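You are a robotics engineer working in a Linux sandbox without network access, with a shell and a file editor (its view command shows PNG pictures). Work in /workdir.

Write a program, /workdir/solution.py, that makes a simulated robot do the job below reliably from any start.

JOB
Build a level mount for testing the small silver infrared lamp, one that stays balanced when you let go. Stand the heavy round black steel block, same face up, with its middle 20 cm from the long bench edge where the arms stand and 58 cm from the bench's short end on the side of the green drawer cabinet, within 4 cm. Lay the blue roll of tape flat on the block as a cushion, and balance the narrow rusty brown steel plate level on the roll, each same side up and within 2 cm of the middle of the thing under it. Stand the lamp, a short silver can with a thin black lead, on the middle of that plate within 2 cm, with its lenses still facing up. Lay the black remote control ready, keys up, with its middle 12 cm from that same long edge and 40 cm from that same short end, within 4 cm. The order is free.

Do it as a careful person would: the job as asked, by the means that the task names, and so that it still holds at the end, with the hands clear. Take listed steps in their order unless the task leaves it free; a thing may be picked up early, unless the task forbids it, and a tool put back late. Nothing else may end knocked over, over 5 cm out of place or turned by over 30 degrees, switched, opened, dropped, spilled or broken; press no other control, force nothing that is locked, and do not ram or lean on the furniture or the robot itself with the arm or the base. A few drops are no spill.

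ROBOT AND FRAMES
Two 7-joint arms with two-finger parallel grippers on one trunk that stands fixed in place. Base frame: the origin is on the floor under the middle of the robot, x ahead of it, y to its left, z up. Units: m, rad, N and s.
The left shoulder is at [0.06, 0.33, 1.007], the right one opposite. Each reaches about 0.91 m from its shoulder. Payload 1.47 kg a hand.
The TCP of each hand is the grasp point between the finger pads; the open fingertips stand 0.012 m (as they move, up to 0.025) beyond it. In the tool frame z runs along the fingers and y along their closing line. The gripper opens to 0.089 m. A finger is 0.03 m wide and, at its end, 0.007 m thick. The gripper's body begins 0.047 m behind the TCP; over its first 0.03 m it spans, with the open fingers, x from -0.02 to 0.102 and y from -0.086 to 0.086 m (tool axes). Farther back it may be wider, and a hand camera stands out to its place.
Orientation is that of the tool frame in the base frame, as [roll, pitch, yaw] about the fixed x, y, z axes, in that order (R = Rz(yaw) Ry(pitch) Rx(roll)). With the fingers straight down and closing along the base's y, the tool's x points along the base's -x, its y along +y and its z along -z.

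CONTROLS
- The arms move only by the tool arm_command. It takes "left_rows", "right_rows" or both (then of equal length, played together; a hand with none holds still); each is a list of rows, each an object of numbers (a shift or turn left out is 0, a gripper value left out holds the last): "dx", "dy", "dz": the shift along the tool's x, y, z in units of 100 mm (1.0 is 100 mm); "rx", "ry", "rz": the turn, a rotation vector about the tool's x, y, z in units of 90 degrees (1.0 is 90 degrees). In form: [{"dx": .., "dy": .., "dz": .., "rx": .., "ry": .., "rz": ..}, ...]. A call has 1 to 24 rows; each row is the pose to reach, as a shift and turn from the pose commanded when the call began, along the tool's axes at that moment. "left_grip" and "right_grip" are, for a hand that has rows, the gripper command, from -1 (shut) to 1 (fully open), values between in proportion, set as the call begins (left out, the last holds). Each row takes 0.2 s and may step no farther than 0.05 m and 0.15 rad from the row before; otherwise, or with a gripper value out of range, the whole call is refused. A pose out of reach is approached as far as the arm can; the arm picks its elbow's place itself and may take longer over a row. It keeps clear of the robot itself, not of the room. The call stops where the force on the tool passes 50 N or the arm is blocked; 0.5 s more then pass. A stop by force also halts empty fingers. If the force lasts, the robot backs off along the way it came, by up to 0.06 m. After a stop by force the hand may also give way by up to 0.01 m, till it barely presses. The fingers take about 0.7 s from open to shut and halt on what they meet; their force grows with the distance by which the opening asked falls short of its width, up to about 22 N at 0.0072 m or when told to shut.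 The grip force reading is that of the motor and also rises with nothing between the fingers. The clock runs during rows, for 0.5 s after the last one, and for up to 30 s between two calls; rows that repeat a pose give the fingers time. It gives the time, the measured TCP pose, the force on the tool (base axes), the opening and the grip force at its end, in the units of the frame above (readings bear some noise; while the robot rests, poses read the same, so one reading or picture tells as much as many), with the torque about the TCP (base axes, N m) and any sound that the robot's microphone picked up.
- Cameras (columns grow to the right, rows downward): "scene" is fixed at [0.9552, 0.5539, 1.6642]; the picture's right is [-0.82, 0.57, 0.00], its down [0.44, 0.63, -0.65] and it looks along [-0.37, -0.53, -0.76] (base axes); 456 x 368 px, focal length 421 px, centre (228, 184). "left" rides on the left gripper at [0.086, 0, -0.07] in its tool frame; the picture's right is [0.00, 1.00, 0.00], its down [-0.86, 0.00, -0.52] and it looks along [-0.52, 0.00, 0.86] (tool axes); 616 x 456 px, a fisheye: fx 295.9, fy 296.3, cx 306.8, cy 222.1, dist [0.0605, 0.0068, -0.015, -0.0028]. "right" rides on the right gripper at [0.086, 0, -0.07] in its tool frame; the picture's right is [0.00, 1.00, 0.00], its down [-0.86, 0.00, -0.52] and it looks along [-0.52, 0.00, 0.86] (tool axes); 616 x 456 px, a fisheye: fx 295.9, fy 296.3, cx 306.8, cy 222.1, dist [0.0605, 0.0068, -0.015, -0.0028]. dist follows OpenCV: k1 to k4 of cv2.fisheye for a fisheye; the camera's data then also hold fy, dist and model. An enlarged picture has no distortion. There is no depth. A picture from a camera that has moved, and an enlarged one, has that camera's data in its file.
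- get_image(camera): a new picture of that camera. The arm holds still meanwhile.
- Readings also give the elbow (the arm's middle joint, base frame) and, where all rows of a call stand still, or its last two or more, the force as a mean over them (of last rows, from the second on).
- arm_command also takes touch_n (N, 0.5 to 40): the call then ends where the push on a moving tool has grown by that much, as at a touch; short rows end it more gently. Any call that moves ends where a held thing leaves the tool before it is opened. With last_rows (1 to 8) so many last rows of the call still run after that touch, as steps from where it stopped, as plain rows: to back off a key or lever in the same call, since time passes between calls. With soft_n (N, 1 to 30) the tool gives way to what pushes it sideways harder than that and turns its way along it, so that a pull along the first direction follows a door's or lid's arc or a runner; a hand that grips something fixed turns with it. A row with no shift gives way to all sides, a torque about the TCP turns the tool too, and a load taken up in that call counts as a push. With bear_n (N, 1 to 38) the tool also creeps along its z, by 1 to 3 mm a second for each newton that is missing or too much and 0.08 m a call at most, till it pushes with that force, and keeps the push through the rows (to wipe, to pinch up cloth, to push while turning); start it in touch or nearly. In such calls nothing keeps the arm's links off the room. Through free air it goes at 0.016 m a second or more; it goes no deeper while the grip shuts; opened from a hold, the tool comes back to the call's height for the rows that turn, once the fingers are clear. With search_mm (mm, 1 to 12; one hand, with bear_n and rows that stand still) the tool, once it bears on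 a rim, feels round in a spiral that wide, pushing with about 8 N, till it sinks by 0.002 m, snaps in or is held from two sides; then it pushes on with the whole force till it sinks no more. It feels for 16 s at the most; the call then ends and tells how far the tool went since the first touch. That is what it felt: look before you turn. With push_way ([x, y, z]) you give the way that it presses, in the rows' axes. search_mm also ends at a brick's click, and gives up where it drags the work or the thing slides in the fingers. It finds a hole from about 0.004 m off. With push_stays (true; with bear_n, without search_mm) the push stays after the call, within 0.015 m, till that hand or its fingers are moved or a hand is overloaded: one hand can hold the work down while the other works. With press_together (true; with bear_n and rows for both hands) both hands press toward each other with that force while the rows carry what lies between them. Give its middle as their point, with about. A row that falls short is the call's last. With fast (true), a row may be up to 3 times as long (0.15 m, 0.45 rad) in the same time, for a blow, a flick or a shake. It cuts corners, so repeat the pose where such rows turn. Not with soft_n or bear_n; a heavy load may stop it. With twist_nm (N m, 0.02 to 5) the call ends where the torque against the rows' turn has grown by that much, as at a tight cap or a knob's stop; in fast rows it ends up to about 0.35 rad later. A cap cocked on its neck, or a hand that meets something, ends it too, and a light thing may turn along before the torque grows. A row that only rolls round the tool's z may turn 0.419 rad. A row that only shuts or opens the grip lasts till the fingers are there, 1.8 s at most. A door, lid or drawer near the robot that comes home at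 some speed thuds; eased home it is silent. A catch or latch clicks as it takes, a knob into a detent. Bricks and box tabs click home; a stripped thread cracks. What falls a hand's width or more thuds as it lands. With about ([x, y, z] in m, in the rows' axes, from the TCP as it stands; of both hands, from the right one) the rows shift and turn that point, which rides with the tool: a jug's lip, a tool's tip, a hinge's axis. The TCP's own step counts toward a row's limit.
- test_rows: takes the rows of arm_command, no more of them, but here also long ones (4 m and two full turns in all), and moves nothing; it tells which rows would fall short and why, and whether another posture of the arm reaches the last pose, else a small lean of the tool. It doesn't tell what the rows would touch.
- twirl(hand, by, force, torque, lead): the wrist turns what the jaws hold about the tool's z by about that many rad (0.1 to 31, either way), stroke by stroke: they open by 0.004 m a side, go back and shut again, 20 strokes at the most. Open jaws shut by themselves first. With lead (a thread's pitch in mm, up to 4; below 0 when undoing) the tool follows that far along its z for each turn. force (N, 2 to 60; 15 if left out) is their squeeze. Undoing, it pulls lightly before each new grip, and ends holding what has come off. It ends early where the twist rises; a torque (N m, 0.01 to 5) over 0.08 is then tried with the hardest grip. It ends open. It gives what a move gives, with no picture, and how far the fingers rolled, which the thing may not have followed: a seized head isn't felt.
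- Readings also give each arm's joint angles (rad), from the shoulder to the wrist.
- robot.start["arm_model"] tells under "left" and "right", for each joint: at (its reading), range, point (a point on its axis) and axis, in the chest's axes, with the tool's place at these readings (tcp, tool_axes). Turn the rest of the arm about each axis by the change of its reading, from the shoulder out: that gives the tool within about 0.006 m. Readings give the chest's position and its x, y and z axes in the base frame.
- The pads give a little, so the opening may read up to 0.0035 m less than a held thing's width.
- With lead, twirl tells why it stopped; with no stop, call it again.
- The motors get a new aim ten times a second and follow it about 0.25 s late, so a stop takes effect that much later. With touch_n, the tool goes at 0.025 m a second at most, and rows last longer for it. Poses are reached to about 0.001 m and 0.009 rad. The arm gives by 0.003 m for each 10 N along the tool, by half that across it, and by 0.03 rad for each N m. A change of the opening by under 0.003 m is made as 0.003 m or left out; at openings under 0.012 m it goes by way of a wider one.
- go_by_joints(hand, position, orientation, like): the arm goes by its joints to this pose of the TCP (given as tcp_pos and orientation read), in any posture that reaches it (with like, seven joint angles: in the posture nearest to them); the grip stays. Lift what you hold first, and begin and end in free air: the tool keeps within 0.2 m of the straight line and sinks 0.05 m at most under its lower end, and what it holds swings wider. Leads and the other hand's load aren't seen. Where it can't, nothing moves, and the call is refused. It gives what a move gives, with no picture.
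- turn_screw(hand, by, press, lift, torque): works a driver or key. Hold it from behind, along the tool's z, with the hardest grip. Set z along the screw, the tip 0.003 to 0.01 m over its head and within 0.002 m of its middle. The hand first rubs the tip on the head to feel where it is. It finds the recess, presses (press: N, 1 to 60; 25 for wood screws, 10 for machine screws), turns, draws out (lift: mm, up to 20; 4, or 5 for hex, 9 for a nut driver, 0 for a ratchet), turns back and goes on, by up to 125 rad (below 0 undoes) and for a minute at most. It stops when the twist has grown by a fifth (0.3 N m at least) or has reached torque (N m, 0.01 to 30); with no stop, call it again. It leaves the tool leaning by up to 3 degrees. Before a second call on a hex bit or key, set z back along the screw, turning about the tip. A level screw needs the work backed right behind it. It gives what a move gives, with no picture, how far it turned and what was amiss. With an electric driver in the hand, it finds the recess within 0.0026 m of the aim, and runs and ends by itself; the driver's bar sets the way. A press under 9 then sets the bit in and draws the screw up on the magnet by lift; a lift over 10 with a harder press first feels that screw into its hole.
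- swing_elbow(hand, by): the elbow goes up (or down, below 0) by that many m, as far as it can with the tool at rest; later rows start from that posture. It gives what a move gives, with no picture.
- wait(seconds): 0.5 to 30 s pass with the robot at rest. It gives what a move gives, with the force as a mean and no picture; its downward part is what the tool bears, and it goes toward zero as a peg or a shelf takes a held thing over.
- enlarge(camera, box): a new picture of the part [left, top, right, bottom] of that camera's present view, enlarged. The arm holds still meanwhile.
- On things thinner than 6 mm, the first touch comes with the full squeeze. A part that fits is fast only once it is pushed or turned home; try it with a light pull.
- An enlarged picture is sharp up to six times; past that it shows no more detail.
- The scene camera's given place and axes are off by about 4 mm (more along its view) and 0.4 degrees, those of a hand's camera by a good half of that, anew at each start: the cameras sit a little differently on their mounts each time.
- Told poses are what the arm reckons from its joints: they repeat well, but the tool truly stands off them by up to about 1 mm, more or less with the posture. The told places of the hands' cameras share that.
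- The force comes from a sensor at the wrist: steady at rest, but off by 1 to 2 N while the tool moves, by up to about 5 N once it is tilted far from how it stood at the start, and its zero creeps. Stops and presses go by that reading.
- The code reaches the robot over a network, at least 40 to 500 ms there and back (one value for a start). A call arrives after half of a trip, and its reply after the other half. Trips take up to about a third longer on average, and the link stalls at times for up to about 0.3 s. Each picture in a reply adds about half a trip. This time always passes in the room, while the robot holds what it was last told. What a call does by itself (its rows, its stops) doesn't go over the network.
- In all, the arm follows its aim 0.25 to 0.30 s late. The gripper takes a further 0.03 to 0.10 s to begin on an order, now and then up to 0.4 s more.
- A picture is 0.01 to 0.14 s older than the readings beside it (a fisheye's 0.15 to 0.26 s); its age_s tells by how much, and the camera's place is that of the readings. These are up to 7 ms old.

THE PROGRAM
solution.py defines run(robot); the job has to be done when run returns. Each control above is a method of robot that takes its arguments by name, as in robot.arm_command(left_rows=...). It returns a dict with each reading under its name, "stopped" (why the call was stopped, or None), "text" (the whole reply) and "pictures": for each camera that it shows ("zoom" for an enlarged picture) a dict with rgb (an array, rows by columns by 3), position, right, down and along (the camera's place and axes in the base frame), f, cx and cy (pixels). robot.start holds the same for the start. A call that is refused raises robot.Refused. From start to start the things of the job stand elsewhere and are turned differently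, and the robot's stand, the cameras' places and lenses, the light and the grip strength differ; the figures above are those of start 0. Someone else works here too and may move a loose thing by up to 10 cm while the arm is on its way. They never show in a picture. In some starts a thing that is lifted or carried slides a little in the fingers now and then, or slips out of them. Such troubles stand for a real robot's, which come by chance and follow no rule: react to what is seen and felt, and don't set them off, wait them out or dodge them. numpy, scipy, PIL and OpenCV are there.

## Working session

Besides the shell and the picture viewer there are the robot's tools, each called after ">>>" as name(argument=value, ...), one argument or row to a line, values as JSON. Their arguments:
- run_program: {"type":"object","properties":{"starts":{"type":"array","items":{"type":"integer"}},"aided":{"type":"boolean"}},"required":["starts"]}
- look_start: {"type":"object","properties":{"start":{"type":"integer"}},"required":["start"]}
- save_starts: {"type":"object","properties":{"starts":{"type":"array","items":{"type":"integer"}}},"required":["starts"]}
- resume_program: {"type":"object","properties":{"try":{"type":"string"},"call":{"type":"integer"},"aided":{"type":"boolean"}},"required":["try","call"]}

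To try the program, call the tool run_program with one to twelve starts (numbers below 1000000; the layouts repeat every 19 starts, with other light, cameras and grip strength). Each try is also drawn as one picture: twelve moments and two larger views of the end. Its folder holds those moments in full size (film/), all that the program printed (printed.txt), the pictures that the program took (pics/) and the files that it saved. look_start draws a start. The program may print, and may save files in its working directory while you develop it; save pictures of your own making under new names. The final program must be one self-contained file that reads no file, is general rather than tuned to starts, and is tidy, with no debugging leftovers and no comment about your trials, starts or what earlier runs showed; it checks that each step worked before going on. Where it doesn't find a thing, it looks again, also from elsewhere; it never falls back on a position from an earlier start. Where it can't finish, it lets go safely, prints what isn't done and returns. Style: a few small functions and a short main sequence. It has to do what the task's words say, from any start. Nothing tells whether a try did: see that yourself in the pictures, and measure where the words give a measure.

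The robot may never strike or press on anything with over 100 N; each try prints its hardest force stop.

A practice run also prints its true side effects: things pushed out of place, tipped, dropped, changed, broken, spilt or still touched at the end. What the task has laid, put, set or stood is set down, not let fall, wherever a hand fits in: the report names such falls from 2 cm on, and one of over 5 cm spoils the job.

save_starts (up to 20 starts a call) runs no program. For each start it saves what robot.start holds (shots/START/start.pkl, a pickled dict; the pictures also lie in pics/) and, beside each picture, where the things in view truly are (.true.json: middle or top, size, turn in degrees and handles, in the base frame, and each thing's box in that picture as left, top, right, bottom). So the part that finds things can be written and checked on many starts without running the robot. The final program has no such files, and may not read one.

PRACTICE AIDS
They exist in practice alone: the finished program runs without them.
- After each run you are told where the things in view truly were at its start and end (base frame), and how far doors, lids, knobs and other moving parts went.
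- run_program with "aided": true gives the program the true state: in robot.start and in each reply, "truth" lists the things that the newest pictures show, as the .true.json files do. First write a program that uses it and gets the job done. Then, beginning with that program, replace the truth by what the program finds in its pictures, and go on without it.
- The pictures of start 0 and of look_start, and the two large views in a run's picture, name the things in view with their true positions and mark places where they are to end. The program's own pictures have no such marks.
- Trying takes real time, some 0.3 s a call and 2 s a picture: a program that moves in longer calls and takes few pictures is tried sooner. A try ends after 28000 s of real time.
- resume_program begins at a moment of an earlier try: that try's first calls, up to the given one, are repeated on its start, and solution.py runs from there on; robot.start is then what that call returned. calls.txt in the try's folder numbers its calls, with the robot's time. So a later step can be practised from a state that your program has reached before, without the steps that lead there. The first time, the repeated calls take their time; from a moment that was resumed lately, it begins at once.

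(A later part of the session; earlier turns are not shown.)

View /workdir/dev/h.png

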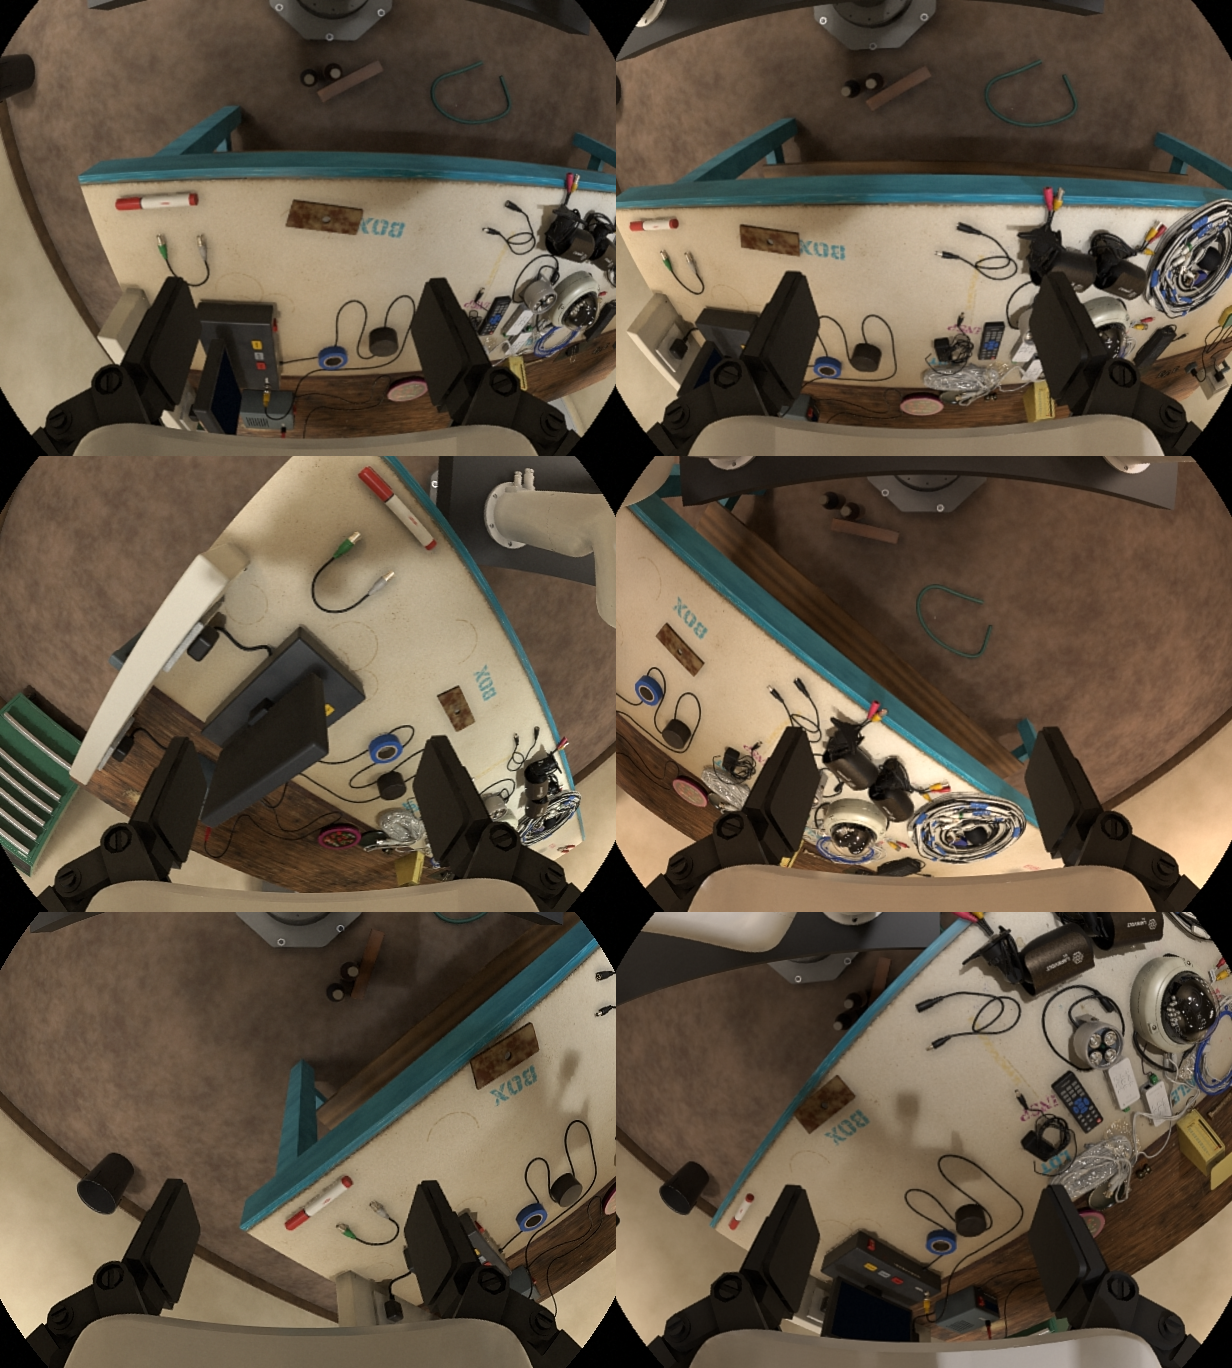

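```bash
cd /workdir; cat > solution.py <<'E'
import numpy as np, pickle
from scipy.spatial.transform import Rotation as Rot
def frame(yaw, lean):
    return Rot.from_euler('z',yaw).as_matrix()@Rot.from_euler('y',-lean).as_matrix()@np.diag([1.,-1,-1])
def go(robot,hand,p,R):
    try:
        r=robot.go_by_joints(hand=hand,position=list(map(float,p)),orientation=Rot.from_matrix(R).as_euler('xyz').tolist(),like=[0,0,0,1.5,0,1.2,0])
    except robot.Refused as e:
        print('refused',e); return
    print(r['text']); return r
def run(robot):
    print([k for k in robot.start])
    go(robot,'left',[0.55,0.33,1.15],frame(0,0.54))
    r=robot.get_image(camera='left'); print(r['text'], list(r))
    go(robot,'left',[0.62,0.36,1.02],frame(0,0.54))
    r=robot.get_image(camera='left')
    r=robot.enlarge(camera='left',box=[208,122,408,322]); print(r['text'],{k:(v if k!='rgb' else v.shape) for k,v in r['pictures']['zoom'].items()})
    r=robot.arm_command(left_rows=[{'dz':-0.3},{'dz':-0.6}],left_grip=0.0); print(r['text'],list(r['pictures']))
    r=robot.enlarge(camera='scene',box=[262,286,342,366])
    r=robot.enlarge(camera='scene',box=[300,0,456,156])
    go(robot,'right',[0.55,-0.2,1.15],frame(0,0.54))
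    r=robot.get_image(camera='right')
    print(robot.test_rows(right_rows=[{'dx':3.0}]))
E
```

```text
(no output)
```

>>> run_program(
  starts=[0],
  aided=true,
)

```text
start 0: the program ran to its end; ended at 11 s after 11 calls; force stops 0; side effects: none; picture: runs/003_start0/film.png
truly, at the start (base frame, m): round steel block middle [0.783, 0.065, 0.88], turned -10.0 degrees; test area top [0.56, 0.02, 0.86], turned -90.0 degrees; insulating tape middle [0.845, -0.031, 0.872], turned 15.0 degrees; rusty steel plate middle [0.509, -0.062, 0.863], turned -90.0 degrees; infrared lamp middle [0.668, 0.377, 0.895], turned -90.0 degrees; remote control middle [0.747, 0.312, 0.866], turned -90.0 degrees; extension jack middle [0.486, 0.243, 0.866], turned 173.0 degrees; extension plug middle [0.531, 0.215, 0.865], turned -14.0 degrees; camera stand middle [0.498, 0.344, 0.893], turned to -0.0 degrees (shut 0.0, open 70.0); pink power jack middle [0.436, 0.351, 0.866], turned -169.0 degrees; camera B2 video jack middle [0.437, 0.365, 0.867], turned 180.0 degrees; black power lead middle [0.464, 0.356, 0.869]; black video lead middle [0.464, 0.362, 0.868]; wing nut middle [0.525, 0.339, 0.873], turned to -0.0 degrees (shut 0.0, open 90.0); black extension lead middle [0.547, 0.288, 0.863]; coupler's grey jack middle [0.563, -0.25, 0.867], turned 90.0 degrees
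truly, at the end (base frame, m): round steel block middle [0.783, 0.065, 0.88], turned -10.0 degrees; test area top [0.56, 0.02, 0.86], turned -90.0 degrees; insulating tape middle [0.845, -0.031, 0.872], turned 15.0 degrees; rusty steel plate middle [0.509, -0.062, 0.863], turned -90.0 degrees; infrared lamp middle [0.668, 0.377, 0.895], turned -90.0 degrees; remote control middle [0.747, 0.312, 0.866], turned -90.0 degrees; bullet camera middle [0.539, 0.385, 0.892], turned -104.0 degrees; wing nut middle [0.547, 0.461, 0.91], turned to 0.0 degrees (shut 0.0, open 90.0); camera stand middle [0.498, 0.344, 0.893], turned to -0.0 degrees (shut 0.0, open 70.0); wing nut middle [0.525, 0.339, 0.873], turned to -0.0 degrees (shut 0.0, open 90.0); lamp bracket middle [0.668, 0.377, 0.87], turned to 0.0 degrees (shut 0.0, open 80.0); black power lead middle [0.651, 0.385, 0.864]; camera stand middle [0.517, 0.469, 0.891], turned to 4.6 degrees (shut 0.0, open 70.0); lamp's power jack middle [0.64, 0.428, 0.866], turned 99.0 degrees; black extension lead middle [0.547, 0.288, 0.863]; sequence key middle [0.708, 0.322, 0.873], slid to -0.0 (shut 0.0, open 0.001)
truly, parts that move: camera stand turns from 0 (shut) to 70 (open) degrees: -0 at the start, -0 to -0 on the way, -0 at the end; wing nut turns from 0 (shut) to 90 (open) degrees: -0 at the start, -0 to -0 on the way, -0 at the end; camera stand turns from 0 (shut) to 70 (open) degrees: -0 at the start, -0 to -0 on the way, -0 at the end; wing nut turns from 0 (shut) to 90 (open) degrees: 0 at the start, 0 to 0 on the way, 0 at the end; wing nut turns from 0 (shut) to 90 (open) degrees: -0 at the start, -0 to -0 on the way, -0 at the end; camera stand turns from 0 (shut) to 70 (open) degrees: 4.6 at the start, 4.6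 to 4.6 on the way, 4.6 at the end; lamp bracket turns from 0 (shut) to 80 (open) degrees: 0 at the start, 0 to 0 on the way, 0 at the end; home key slides from 0 (shut) to 1 (open) mm: -0 at the start, -0 to -0 on the way, -0 at the end
 'yaw': -90.0}, {'name': 'insulating tape', 'centre': [0.845, -0.031, 0.872], 'size': [0.062, 0.062, 0.019], 'yaw': 15.0, 'tilt': 5, 'foot_top_z': [0.86, 0.884]}, {'name': 'rusty steel plate', 'centre': [0.509, -0.062, 0.863], 'size': [0.111, 0.057, 0.006], 'yaw': -90.0, 'tilt': 0, 'foot_top_z': [0.86, 0.866]}, {'name': 'infrared lamp', 'centre': [0.668, 0.377, 0.895], 'size': [0.061, 0.061, 0.044], 'yaw': -90.0, 'tilt': 0, 'foot_top_z': [0.873, 0.917]}, {'name': 'remote control', 'centre': [0.747, 0.312, 0.866], 'size': [0.039, 0.112, 0.013], 'yaw': -90.0, 'tilt': 0, 'foot_top_z': [0.86, 0.873]}, {'name': 'bullet camera', 'centre': [0.539, 0.385, 0.892], 'size': [0.097, 0.061, 0.064], 'yaw': -104.0, 'tilt': 0, 'foot_top_z': [0.86, 0.924]}, {'name': 'wing nut', 'centre': [0.547, 0.461, 0.91], 'handles': [[0.546, 0.461, 0.911]], 'moves': 'turns', 'axis': [0.0, 0.0, 1.0], 'pivot': [0.546, 0.462, 0.892], 'now': 0.0, 'shut_open': [0.0, 90.0]}, {'name': 'camera stand', 'centre': [0.498, 0.344, 0.893], 'handles': [[0.49, 0.342, 0.907]], 'moves': 'turns', 'axis': [0.0, 0.0, 1.0], 'pivot': [0.525, 0.339, 0.892], 'now': -0.0, 'shut_open': [0.0, 70.0]}, {'name': 'wing nut', 'centre': [0.525, 0.339, 0.873], 'handles': [[0.525, 0.339, 0.873]], 'moves': 'turns', 'axis': [0.0, 0.0, -1.0], 'pivot': [0.525, 0.339, 0.892], 'now': -0.0, 'shut_open': [0.0, 90.0]}, {'name': 'lamp bracket', 'centre': [0.668, 0.377, 0.87], 'handles': [[0.638, 0.39, 0.873]], 'moves': 'turns', 'axis': [-0.91, 0.41, 0.0], 'pivot': [0.668, 0.377, 0.895], 'now': 0.0, 'shut_open':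 [0.0, 80.0]}, {'name': 'black power lead', 'centre': [0.651, 0.385, 0.864], 'corners': [[0.709, 0.349, 0.862], [0.704, 0.431, 0.862], [0.607, 0.416, 0.865], [0.603, 0.343, 0.862]], 'top_z': 0.874}, {'name': 'camera stand', 'centre': [0.517, 0.469, 0.891], 'handles': [[0.512, 0.47, 0.907]], 'moves': 'turns', 'axis': [0.0, 0.0, 1.0], 'pivot': [0.546, 0.462, 0.892], 'now': 4.6, 'shut_open': [0.0, 70.0]}, {'name': "lamp's power jack", 'centre': [0.64, 0.428, 0.866], 'size': [0.012, 0.012, 0.039], 'yaw': 99.0, 'tilt': 90, 'foot_top_z': [0.86, 0.872]}, {'name': 'black extension lead', 'centre': [0.547, 0.288, 0.863], 'corners': [[0.583, 0.306, 0.863], [0.559, 0.327, 0.864], [0.492, 0.26, 0.866], [0.536, 0.233, 0.865]], 'top_z': 0.866}, {'name': 'sequence key', 'centre': [0.708, 0.322, 0.873], 'handles': [[0.708, 0.322, 0.874]], 'moves': 'slides', 'axis': [0.0, 0.0, -1.0], 'now': -0.0, 'shut_open': [0.0, 0.001]}], 'pictures': {}}
```

```bash
cd /workdir; ls runs/003_start0 runs/003_start0/pics; cat runs/003_start0/calls.txt | cut -c1-200; grep -v -E "^(right_|chest|left_ft|truth)" runs/003_start0/printed.txt | cut -c1-330 | head -90
```

```text
runs/003_start0:
calls.txt
film
film.png
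pics
printed.txt
solution.py

runs/003_start0/pics:
000_left.json
000_left.png
000_right.json
000_right.png
000_scene.json
000_scene.png
002_left.json
002_left.png
004_left.json
004_left.png
005_zoom.json
005_zoom.png
008_zoom.json
008_zoom.png
009_zoom.json
009_zoom.png
011_right.json
011_right.png
1 3.2 s go_by_joints
2 3.3 s get_image
3 4.6 s go_by_joints
4 4.7 s get_image
5 4.8 s enlarge
6 6.1 s arm_command
7 6.2 s enlarge
8 6.3 s enlarge
9 10.4 s go_by_joints
10 10.5 s get_image
11 10.6 s test_rows
['stopped', 'text', 'time', 'left_tcp_pos', 'left_orientation', 'left_wrist_force', 'left_ft_torque', 'left_grip_width', 'left_finger_force', 'left_joint angles', 'left_elbow', 'right_tcp_pos', 'right_orientation', 'right_wrist_force', 'right_ft_torque', 'right_grip_width', 'right_finger_force', 'right_joint angles', 'right_elbo
time: 3.2
left_tcp_pos: [0.55, 0.3299, 1.15]
left_orientation: [3.138, -0.539, 0.002]
left_wrist_force: [-0.5, -0.1, 0.0]
left_grip_width: 0.0888
left_finger_force: 0.1
left_joint angles: [-0.52, -0.394, 0.426, 2.075, 0.262, 0.899, -0.187]
left_elbow: [0.0109, 0.277, 1.296]
taken ['stopped', 'text', 'taken', 'truth', 'pictures']
time: 4.6
left_tcp_pos: [0.6201, 0.3601, 1.0197]
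left_orientation: [3.138, -0.541, 0.003]
left_wrist_force: [-0.4, 0.3, 0.2]
left_grip_width: 0.0888
left_finger_force: 0.0
left_joint angles: [-0.131, -0.058, 0.07, 2.169, 0.077, 0.489, -0.115]
left_elbow: [0.0959, 0.331, 1.3029]
2.89 times; it has an f, cx and cy of its own {'position': array([0.657 , 0.3591, 1.1244]), 'right': array([ 4.0e-04, -1.0e+00,  2.5e-03]), 'down': array([-1.e+00, -4.e-04,  4.e-04]), 'along': array([-4.0e-04, -2.5e-03, -1.0e+00]), 'f': 854.3, 'cx': 304.0, 'cy': 308.0, 'age_s': 0.224, 'rgb': (616, 616, 3)}
time: 6.1
left_tcp_pos: [0.5891, 0.36, 1.0713]
left_orientation: [3.14, -0.543, 0.002]
left_wrist_force: [-0.3, 0.1, -0.4]
left_grip_width: 0.0443
left_finger_force: 0.0
left_joint angles: [-0.131, -0.206, 0.061, 2.171, 0.082, 0.635, -0.12]
left_elbow: [0.0521, 0.3261, 1.3048]
left joints allow a turn about the tool's z of: [3.142, -3.316]
time: 10.4
left_tcp_pos: [0.5891, 0.36, 1.0712]
left_orientation: [3.14, -0.541, 0.002]
left_wrist_force: [-0.2, 0.0, 0.2]
left_grip_width: 0.0443
left_finger_force: 0.0
left_joint angles: [-0.131, -0.204, 0.061, 2.171, 0.082, 0.637, -0.12]
left_elbow: [0.0521, 0.3261, 1.3048]
{'stopped': None, 'text': 'right hand would fall short: row 1 (row 1: the arm is stretched; short by 0.091 m and 0.0 rad; no clear posture reaches the last pose from here)', 'right hand would fall short': 'row 1 (row 1: the arm is stretched; short by 0.091 m and 0.0 rad; no clear posture reaches the last pose from here)', 'truth
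```

```bash
cd /workdir; python3 -c "
import cv2,numpy as np
P='runs/003_start0/pics/'
def L(n):
    i=cv2.imread(P+n+'.png'); print(i.shape); o=np.zeros((616,616,3),np.uint8); i=i[:616,:616]; o[:i.shape[0],:i.shape[1]]=i; return o
a=[L(n) for n in ['002_left','004_left','011_right','005_zoom','008_zoom','009_zoom']]
cv2.imwrite('dev/h.png',np.vstack([np.hstack(a[:3])[:456],np.hstack(a[3:])]))
"
```

```text
(456, 616, 3)
(456, 616, 3)
(456, 616, 3)
(616, 616, 3)
(368, 456, 3)
(368, 456, 3)
```

View /workdir/dev/h.png

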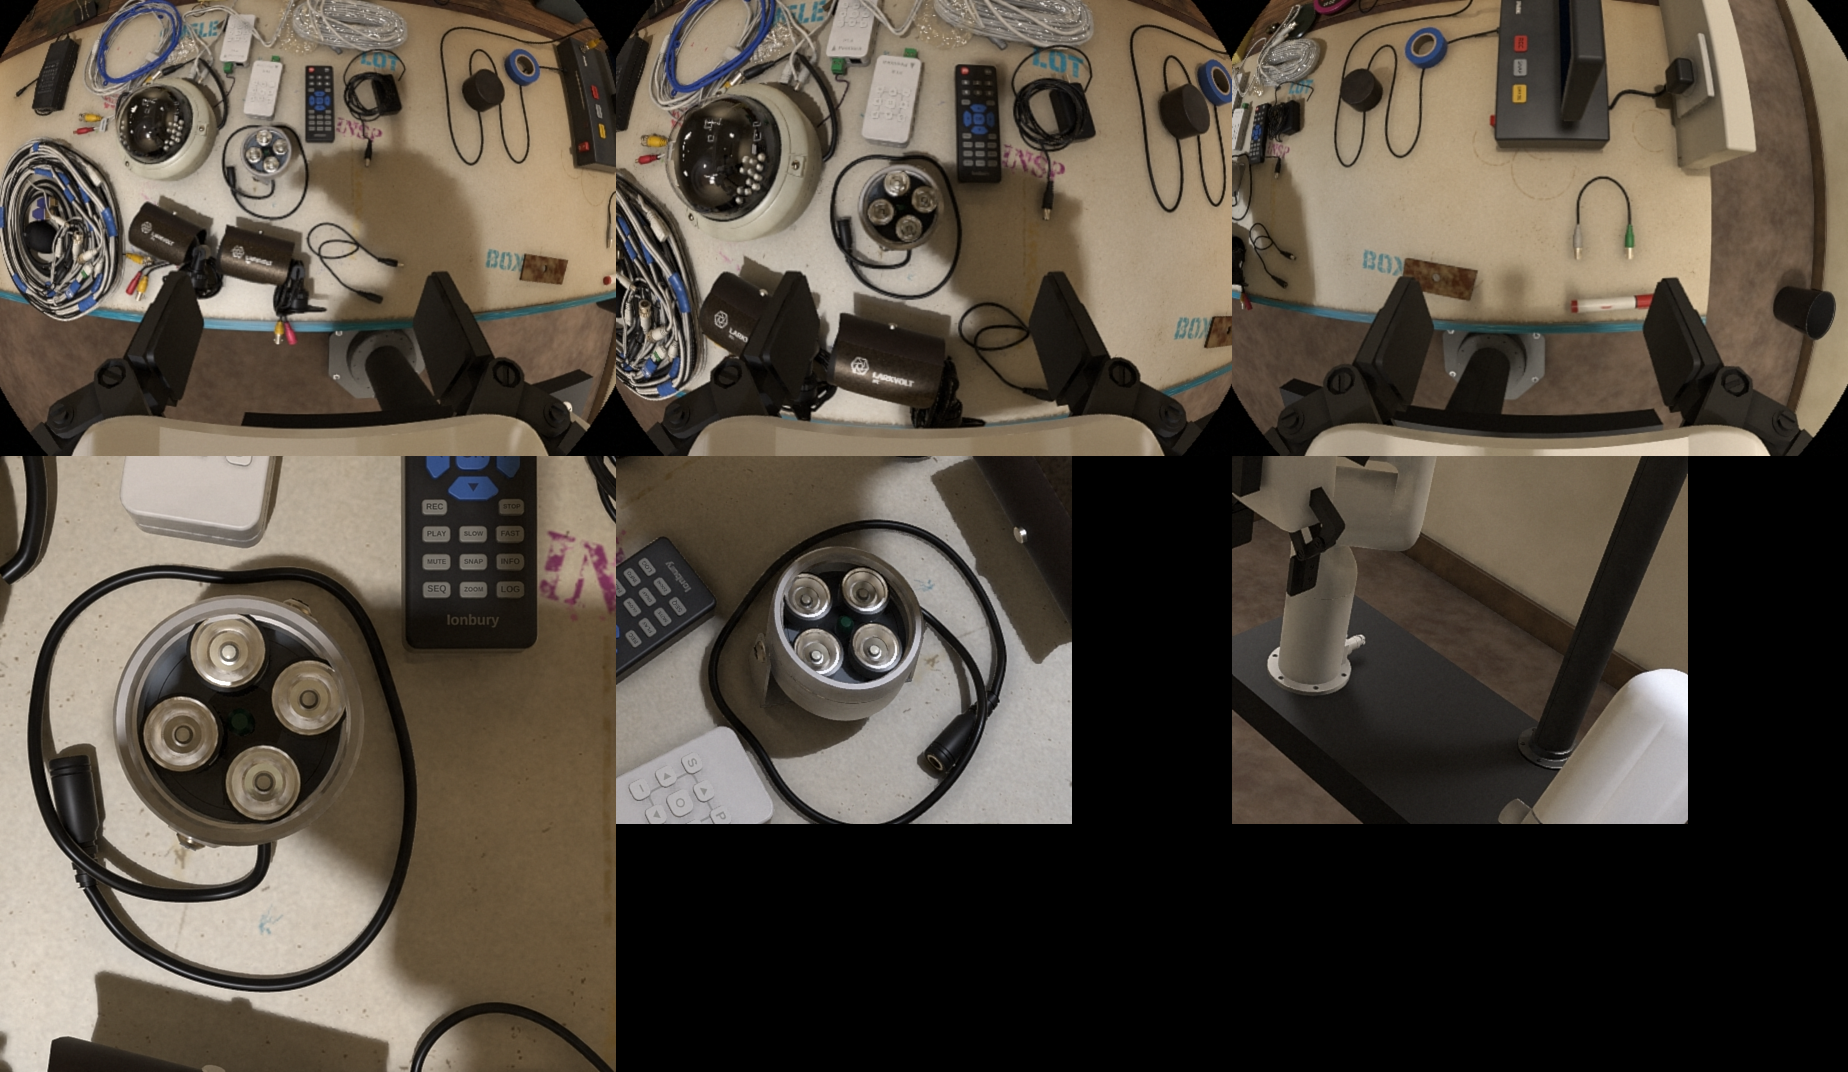

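```bash
cd /workdir; cat > dev/util.py <<'E'
import json,pickle,glob,os,numpy as np,cv2
def project(pic,P):
    d=P-pic['position']
    x,y,z=d@pic['right'],d@pic['down'],d@pic['along']
    if 'dist' in pic:
        r=np.hypot(x,y)+1e-9; th=np.arctan2(r,z); k=pic['dist']
        s=th*(1+k[0]*th**2+k[1]*th**4+k[2]*th**6+k[3]*th**8)/r
        s=np.where(th<1.3,s,1e6)
        return np.stack([pic['cx']+pic['f']*x*s,pic['cy']+pic['fy']*y*s],-1)
    z=np.maximum(z,1e-6)
    return np.stack([pic['cx']+pic['f']*x/z,pic['cy']+pic['f']*y/z],-1)
def loadpic(path):
    d=json.load(open(path[:-4]+'.json')); d={k:(np.array(v) if isinstance(v,list) else v) for k,v in d.items()}
    d['rgb']=cv2.imread(path)[...,::-1].copy(); return d
def truth(s):
    T={}
    for c in ['scene','left','right']:
        for t in json.load(open(f'/workdir/shots/{s}/pics/000_{c}.true.json'))['things']: T.setdefault(t['name'],t)
    return T
def bench(s):
    a=truth(s%19)['test area']; y=np.radians(a['yaw']+90)
    U=np.array([np.cos(y),np.sin(y)]);V=np.array([-U[1],U[0]])
    return np.array(a['top'][:2])-0.13*U-0.47*V,U,V
def ortho_b(pic,s,z=0.86,res=0.002,ur=(-0.1,0.65),vr=(-0.1,1.1)):
    O,U,V=bench(s)
    u,v=np.meshgrid(np.arange(*ur,res),np.arange(*vr,res),indexing='ij')
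    P=np.dstack([O+u[...,None]*U+v[...,None]*V,np.full(u.shape,z)])
    m=project(pic,P).astype(np.float32)
    return cv2.remap(pic['rgb'],m[...,0],m[...,1],cv2.INTER_LINEAR)
STARTS=[s for s in range(19) if s!=5]
E
cat > dev/t1.py <<'E'
import sys; sys.path.insert(0,'dev')
from util import *
ims=[]
for n in ['002_left','011_right','000_right','000_scene']:
    o=ortho_b(loadpic(f'runs/003_start0/pics/{n}.png'),0,res=0.0015)[...,::-1].copy()
    def px(u,v): return int((v+.1)/.0015),int((u+.1)/.0015)
    cv2.line(o,px(0,0),px(0,1.1),(0,0,255),1);cv2.line(o,px(0,0),px(.6,0),(0,0,255),1)
    cv2.circle(o,px(.2,.58),27,(0,255,0),1);cv2.circle(o,px(.12,.4),27,(0,255,0),1)
    if n=='011_right':
      for s in STARTS:
        T=truth(s);O,U,V=bench(s)
        for k,c in [('round steel block',(0,0,0)),('insulating tape',(255,0,0)),('rusty steel plate',(0,100,200)),('remote control',(255,0,255))]:
            p=np.array(T[k]['centre'][:2])-O; cv2.circle(o,px(p@U,p@V),4,c,-1)
    ims.append(o)
cv2.imwrite('dev/h.png',np.vstack([np.hstack(ims[:2]),np.hstack(ims[2:])]))
E
python3 dev/t1.py
```

```text
(no output)
```

View /workdir/dev/h.png

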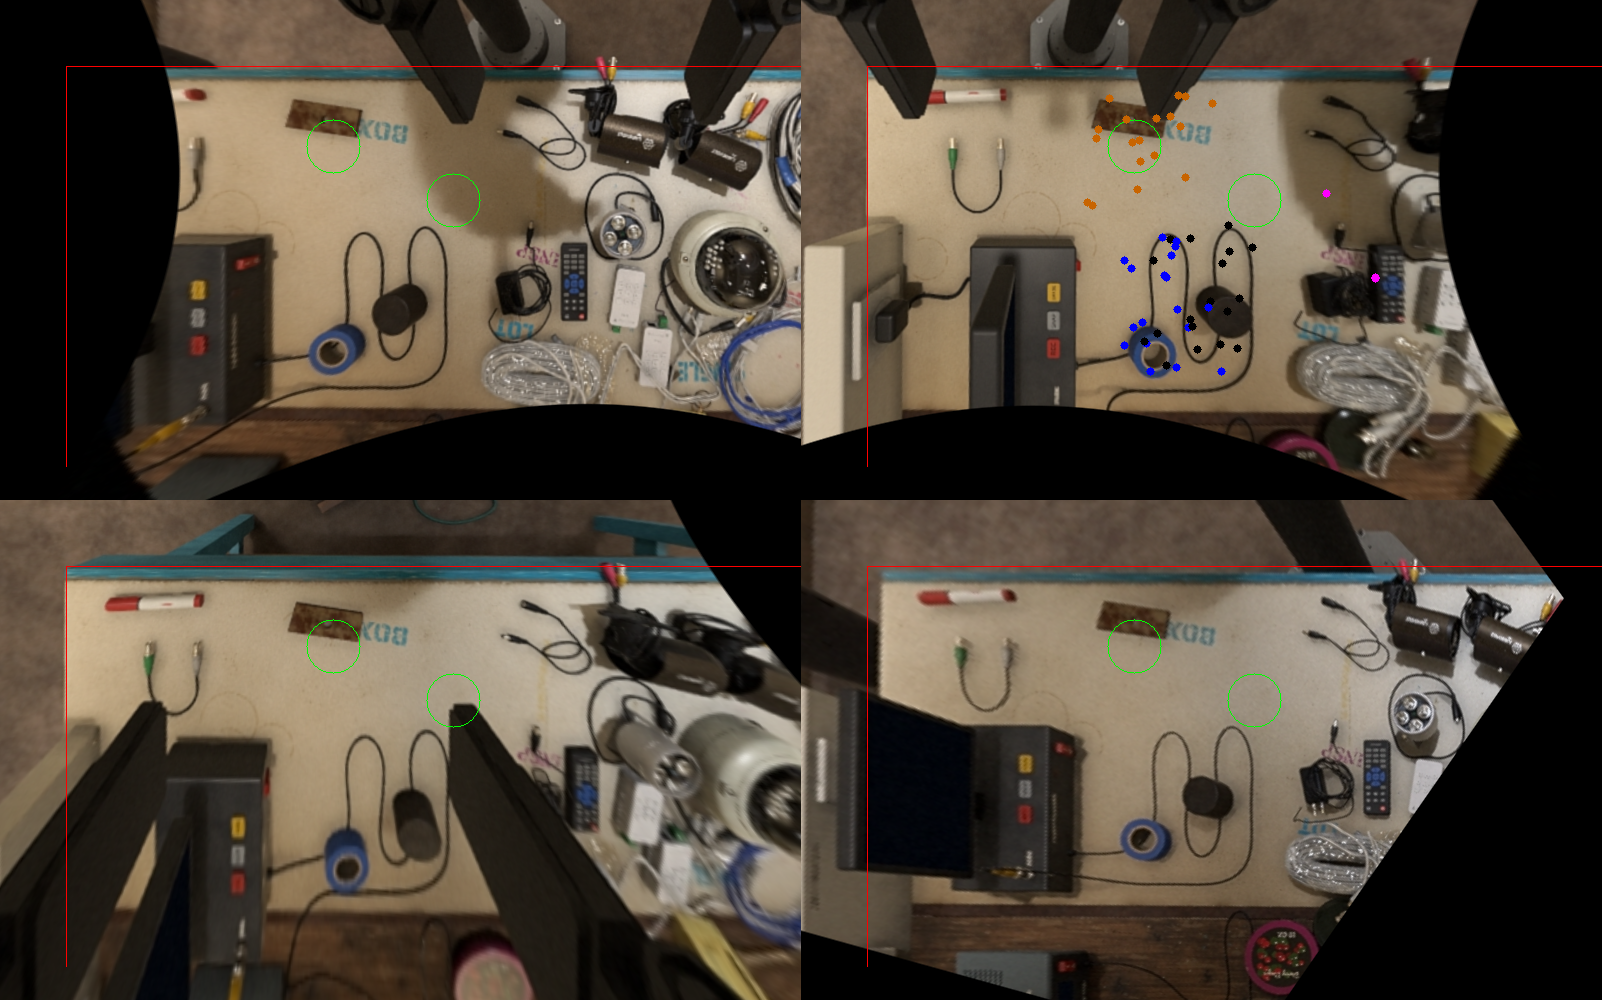

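```bash
cd /workdir; cat > dev/proto.py <<'E'
import numpy as np, pickle
from scipy.spatial.transform import Rotation as Rot
BZ=0.86
UP=np.array([0,0,1.])
def frame(yaw, lean):
    return Rot.from_euler('YZ'[::-1],[yaw,-lean]).as_matrix()@np.diag([1.,-1,-1])
def wrap(a): return (a+np.pi)%(2*np.pi)-np.pi
def tip(w): return 0.012-0.042+np.sqrt(0.055**2-(0.0355-(0.089-w)/2)**2)
class Arm:
    def __init__(s,robot,side):
        s.robot,s.side=robot,side; s.r=robot.start
        s.sh=np.array([0.06,0.33 if side=='left' else -0.33,1.007])
    def pose(s): return np.array(s.r[s.side+'_tcp_pos']),Rot.from_euler('xyz',s.r[s.side+'_orientation']).as_matrix()
    def radial(s,p): return np.arctan2(p[1]-s.sh[1],p[0]-s.sh[0])
    def stretch(s,p,R):
        d=p-0.247*R[:,2]-s.sh; a=d@R[:,2]
        return np.hypot(a,np.sqrt(max(d@d-a*a,0))-0.076)
    def log(s,tag):
        r=s.r;k=s.side
        print(f"{r['time']:.1f} {k} {tag} p={r[k+'_tcp_pos']} F={r[k+'_wrist_force']} T={r[k+'_ft_torque']} w={r[k+'_grip_width']} f={r[k+'_finger_force']} q={np.round(r[k+'_joint angles'],1).tolist()} stop={r['stopped']}")
    def move(s,p,R=None,speed=0.2,tag='',**kw):
        while True:
            p0,R0=s.pose()
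            if R is None: R=R0
            d=R0.T@(p-p0); w=Rot.from_matrix(R0.T@R).as_rotvec()
            n=int(max(np.linalg.norm(d)/(speed*0.2),np.linalg.norm(w)/0.13))+1
            rows=[dict(zip(['dx','dy','dz','rx','ry','rz'],map(float,np.r_[d*10,w/(np.pi/2)]*(i+1)/n))) for i in range(min(n,24))]
            s.r=s.robot.arm_command(**{s.side+'_rows':rows},**kw); s.log(tag)
            if s.r['stopped'] or n<=24: return s.r['stopped']
    def grip(s,w,n=3):
        s.r=s.robot.arm_command(**{s.side+'_rows':[{}]*n,s.side+'_grip':float(np.clip(w/0.089*2-1,-1,1))}); s.log('grip')
    def joints(s,p,R):
        s.r=s.robot.go_by_joints(hand=s.side,position=list(map(float,p)),orientation=Rot.from_matrix(R).as_euler('xyz').tolist(),like=[float(s.radial(p)),0,0,1.5,0,1.2,0]); s.log('joints')
    def park(s):
        a=0.5*np.sign(s.sh[1]); return s.sh+[0.3*np.cos(a),0.3*np.sin(a),0.17],frame(a,0.2)
def hold(xy,z,w,yaw,lean):
    R=frame(yaw,lean); e=tip(w)
    p=np.r_[xy,0]-(e-0.012)*R[:,2]; p[2]=z+e*np.cos(lean)+0.015*np.sin(lean)
    return p,R
def truth(robot):
    r=robot.get_image(camera='scene'); return {t['name']:t for t in r['truth']}
def zoom(robot,P,half=45):
    c=robot.start['pictures']['scene']; d=P-c['position']; x=c['cx']+c['f']*(d@c['right'])/(d@c['along']); y=c['cy']+c['f']*(d@c['down'])/(d@c['along'])
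    x=np.clip(x,half,456-half);y=np.clip(y,half,368-half)
    robot.enlarge(camera='scene',box=[int(x-half),int(y-half),int(x+half),int(y+half)])
def transfer(robot,arms,xy,yaws,w,zt,goal,gz,carry,pyaw=None,film=False):
    best=None
    for a in arms:
        for yaw in yaws:
            for lean in np.radians(np.arange(0,61,5)):
                p,R=hold(xy,BZ+zt,w,yaw,lean)
                if abs(wrap(yaw-a.radial(p)))>2.0: continue
                if max(a.stretch(p,R),a.stretch(p+0.05*UP,R))>0.638: continue
                for y2 in ([a.radial(goal)] if pyaw is None else pyaw):
                    q,S=hold(goal,gz+zt,w,y2,lean)
                    if abs(wrap(y2-a.radial(q)))>2.0 or a.stretch(q+0.04*UP,S)>0.63: continue
                    c=lean*2+0.3*abs(wrap(yaw-a.radial(p)))+0.3*abs(wrap(y2-a.radial(q)))+a.stretch(p,R)
                    if best is None or c<best[0]: best=c,a,p,R,q,S,lean,yaw,y2
    _,a,p,R,q,S,lean,yaw,y2=best
    print('PLAN',a.side,np.degrees([lean,yaw,y2]).round(),a.stretch(p,R))
    for b in arms:
        if b is not a and np.linalg.norm(b.pose()[0]-b.park()[0])>0.02: b.move(*b.park(),tag='park')
    op=min(0.089,w+0.022)
    a.move(p+0.06*UP,R,tag='above',**{a.side+'_grip':op/0.089*2-1})
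    robot.get_image(camera=a.side)
    a.move(p,R,tag='down',touch_n=5)
    robot.get_image(camera=a.side)
    a.grip(0,6)
    a.move(np.r_[p[:2],p[2]+carry],R,speed=0.06,tag='lift')
    if film: zoom(robot,p)
    if film:
        for t in (0.33,0.66):
            a.move(np.r_[p[:2]+(q[:2]-p[:2])*t,p[2]+carry],R,speed=0.1,tag='carry'); zoom(robot,a.pose()[0]-0.04*UP,60)
    a.move(np.r_[q[:2],p[2]+carry],S,speed=0.1,tag='carry')
    if film: zoom(robot,q,60)
    robot.get_image(camera=a.side)
    a.move(q+0.008*UP,S,speed=0.05,tag='lower')
    a.move(q-0.01*UP,S,speed=0.006,tag='set',touch_n=3)
    print('set err',a.pose()[0]-q)
    a.grip(op,5)
    a.move(a.pose()[0]+0.07*UP,S,speed=0.08,tag='up')
    robot.get_image(camera=a.side)
    if film: zoom(robot,q,60)
    return y2
def run(robot):
    T={t['name']:t for t in robot.start['truth']}
    A=T['test area']; y=np.radians(A['yaw']+90); U=np.array([np.cos(y),np.sin(y)]);V=np.array([-U[1],U[0]]); O=np.array(A['top'][:2])-0.13*U-0.47*V
    arms=[Arm(robot,'left'),Arm(robot,'right')]
    for a in arms: a.joints(*a.park())
    G=O+.2*U+.58*V
    c=lambda n:np.array(truth(robot)[n]['centre'][:2])
    ally=np.radians(np.arange(0,360,15))
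    transfer(robot,arms,c('round steel block'),ally,0.058,0.010,G,BZ,0.05)
    transfer(robot,arms,c('insulating tape'),ally,0.062,0.006,c('round steel block'),BZ+0.034,0.055)
    py=y+np.radians(82)
    y2=transfer(robot,arms,c('rusty steel plate'),[py,py+np.pi],0.044,0.001,c('insulating tape'),BZ+0.053,0.075,pyaw=[y-0.42,y-0.42+np.pi])
    transfer(robot,arms,c('remote control'),[y,y+np.pi],0.039,0.002,O+.12*U+.4*V,BZ,0.10)
    transfer(robot,arms,c('infrared lamp'),[y-0.42],0.061,0.025,c('rusty steel plate'),BZ+0.059,0.08,pyaw=[y2],film=True)
    robot.wait(seconds=3)
    for n,t in truth(robot).items():
        if n in('round steel block','insulating tape','rusty steel plate','remote control','infrared lamp'): print(t)
E
cp dev/proto.py solution.py
```

```text
(no output)
```

>>> run_program(
  starts=[0],
  aided=true,
)

```text
start 0: the program ran to its end; ended at 141 s after 86 calls; force stops 0; side effects: none; picture: runs/004_start0/film.png
truly, at the start (base frame, m): round steel block middle [0.783, 0.065, 0.88], turned -10.0 degrees; test area top [0.56, 0.02, 0.86], turned -90.0 degrees; insulating tape middle [0.845, -0.031, 0.872], turned 15.0 degrees; rusty steel plate middle [0.509, -0.062, 0.863], turned -90.0 degrees; infrared lamp middle [0.668, 0.377, 0.895], turned -90.0 degrees; remote control middle [0.747, 0.312, 0.866], turned -90.0 degrees; extension jack middle [0.486, 0.243, 0.866], turned 173.0 degrees; extension plug middle [0.531, 0.215, 0.865], turned -14.0 degrees; camera stand middle [0.498, 0.344, 0.893], turned to -0.0 degrees (shut 0.0, open 70.0); pink power jack middle [0.436, 0.351, 0.866], turned -169.0 degrees; camera B2 video jack middle [0.437, 0.365, 0.867], turned 180.0 degrees; black power lead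 middle [0.464, 0.356, 0.869]; black video lead middle [0.464, 0.362, 0.868]; wing nut middle [0.525, 0.339, 0.873], turned to -0.0 degrees (shut 0.0, open 90.0); black extension lead middle [0.547, 0.288, 0.863]; coupler's grey jack middle [0.563, -0.25, 0.867], turned 90.0 degrees
truly, at the end (base frame, m): round steel block middle [0.63, 0.13, 0.877], turned -14.0 degrees; test area top [0.56, 0.02, 0.86], turned -90.0 degrees; insulating tape middle [0.63, 0.131, 0.903], turned 12.0 degrees; rusty steel plate middle [0.63, 0.131, 0.916], turned -16.0 degrees; infrared lamp middle [0.63, 0.13, 0.953], turned -90.0 degrees; remote control middle [0.55, -0.051, 0.866], turned -128.0 degrees; lamp bracket middle [0.63, 0.13, 0.928], turned to 0.8 degrees (shut 0.0, open 80.0); black power lead middle [0.616, 0.261, 0.897]; black power lead middle [0.696, 0.251, 0.88]; small black plug middle [0.678, 0.246, 0.865], turned -98.0 degrees; extension plug middle [0.531, 0.215, 0.865], turned -14.0 degrees; plug-in adapter middle [0.753, 0.231, 0.879], turned -90.0 degrees; mute key middle [0.532, -0.024, 0.873], slid to -0.0 (shut 0.0, open 0.001); black extension lead middle [0.547, 0.288, 0.863]; extension jack middle [0.486, 0.243, 0.866], turned 173.0 degrees; blue left key middle [0.557, -0.043, 0.873], slid to -0.0 (shut 0.0, open 0.001)
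truly, parts that move: camera stand turns from 0 (shut) to 70 (open) degrees: -0 at the start, -0 to -0 on the way, -0 at the end; wing nut turns from 0 (shut) to 90 (open) degrees: -0 at the start, -0 to -0 on the way, -0 at the end; camera stand turns from 0 (shut) to 70 (open) degrees: 4.6 at the start, 4.6 to 4.6 on the way, 4.6 at the end; camera stand turns from 0 (shut) to 70 (open) degrees: -0 at the start, -0 to -0 on the way, -0 at the end; recorder switch turns from -12 (shut) to 12 (open) degrees: -12 at the start, -12 to -12 on the way, -12 at the end; snapshot button slides from 0 (shut) to 2 (open) mm: -0 at the start, -0 to -0 on the way, -0 at the end; record button slides from 0 (shut) to 2 (open) mm: -0 at the start, -0 to -0 on the way, -0 at the end; erase button slides from 0 (shut) to 2 (open) mm: -0 at the start, -0 to -0 on the way, -0 at the end
q=[-0.0, 0.5, -0.1, 1.4, 0.0, 1.3, -0.5] stop=None
119.3 left down p=[0.6679, 0.3775, 0.9047] F=[-0.1, -0.3, -0.3] T=[0.03, -0.02, 0.0] w=0.0823 f=0.0 q=[-0.0, 0.5, -0.1, 1.5, 0.0, 1.1, -0.5] stop=None
121.7 left grip p=[0.6682, 0.3776, 0.9057] F=[-0.1, -0.3, 2.2] T=[0.05, 0.03, 0.0] w=0.0605 f=22.0 q=[-0.0, 0.5, -0.1, 1.5, 0.0, 1.1, -0.5] stop=None
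123.7 left lift p=[0.6679, 0.377, 0.9848] F=[-0.2, -0.2, -2.1] T=[0.02, -0.04, 0.0] w=0.0605 f=21.5 q=[-0.0, 0.5, -0.1, 1.3, 0.0, 1.3, -0.5] stop=None
125.5 left carry p=[0.6555, 0.2963, 0.9854] F=[-0.1, 0.0, -1.8] T=[0.01, -0.01, 0.0] w=0.0605 f=22.6 q=[0.1, 0.4, -0.0, 1.4, 0.0, 1.3, -0.4] stop=None
127.2 left carry p=[0.6432, 0.2144, 0.986] F=[-0.2, -0.1, -2.0] T=[0.01, -0.04, -0.01] w=0.0605 f=22.0 q=[0.2, 0.4, 0.0, 1.4, -0.0, 1.3, -0.2] stop=None
129.1 left carry p=[0.63, 0.1307, 0.9846] F=[-0.3, -0.2, -1.7] T=[0.03, -0.08, -0.01] w=0.0605 f=22.1 q=[0.3, 0.5, 0.1, 1.4, -0.0, 1.3, -0.1] stop=None
130.4 left lower p=[0.6291, 0.1308, 0.9735] F=[-0.1, 0.0, -1.8] T=[0.0, -0.02, 0.0] w=0.0605 f=21.7 q=[0.3, 0.5, 0.1, 1.4, -0.0, 1.3, -0.1] stop=None
133.2 left set p=[0.6304, 0.1309, 0.9646] F=[-0.2, -0.1, -1.5] T=[-0.01, -0.06, -0.01] w=0.0605 f=22.0 q=[0.3, 0.5, 0.1, 1.4, -0.0, 1.3, -0.1] stop=stopped in row 11 (left hand): the force on the tool changed by as much as was asked; the commanded pose now lies on the row's line, as far along as the tool got
set err [ 4.00000000e-04 -1.00000000e-04 -2.36110921e-05]
135.0 left grip p=[0.6303, 0.131, 0.9646] F=[-0.2, 0.1, -0.1] T=[-0.02, -0.03, 0.0] w=0.0827 f=0.0 q=[0.3, 0.5, 0.1, 1.4, -0.0, 1.3, -0.1] stop=None
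136.6 left up p=[0.6295, 0.1306, 1.0342] F=[0.0, -0.1, -0.3] T=[0.0, -0.01, 0.0] w=0.0827 f=0.1 q=[0.3, 0.5, 0.1, 1.2, -0.0, 1.4, -0.1] stop=None
{'name': 'round steel block', 'centre': [0.63, 0.13, 0.877], 'size': [0.058, 0.058, 0.034], 'yaw': -14.0, 'tilt': 0, 'foot_top_z': [0.86, 0.894]}
{'name': 'insulating tape', 'centre': [0.63, 0.131, 0.903], 'size': [0.062, 0.062, 0.019], 'yaw': 12.0, 'tilt': 0, 'foot_top_z': [0.894, 0.913]}
{'name': 'rusty steel plate', 'centre': [0.63, 0.131, 0.916], 'size': [0.111, 0.057, 0.006], 'yaw': -16.0, 'tilt': 0, 'foot_top_z': [0.913, 0.919]}
{'name': 'infrared lamp', 'centre': [0.63, 0.13, 0.953], 'size': [0.061, 0.061, 0.044], 'yaw': -90.0, 'tilt': 1, 'foot_top_z': [0.931, 0.976]}
{'name': 'remote control', 'centre': [0.55, -0.051, 0.866], 'size': [0.039, 0.112, 0.013], 'yaw': -128.0, 'tilt': 0, 'foot_top_z': [0.86, 0.873]}
```

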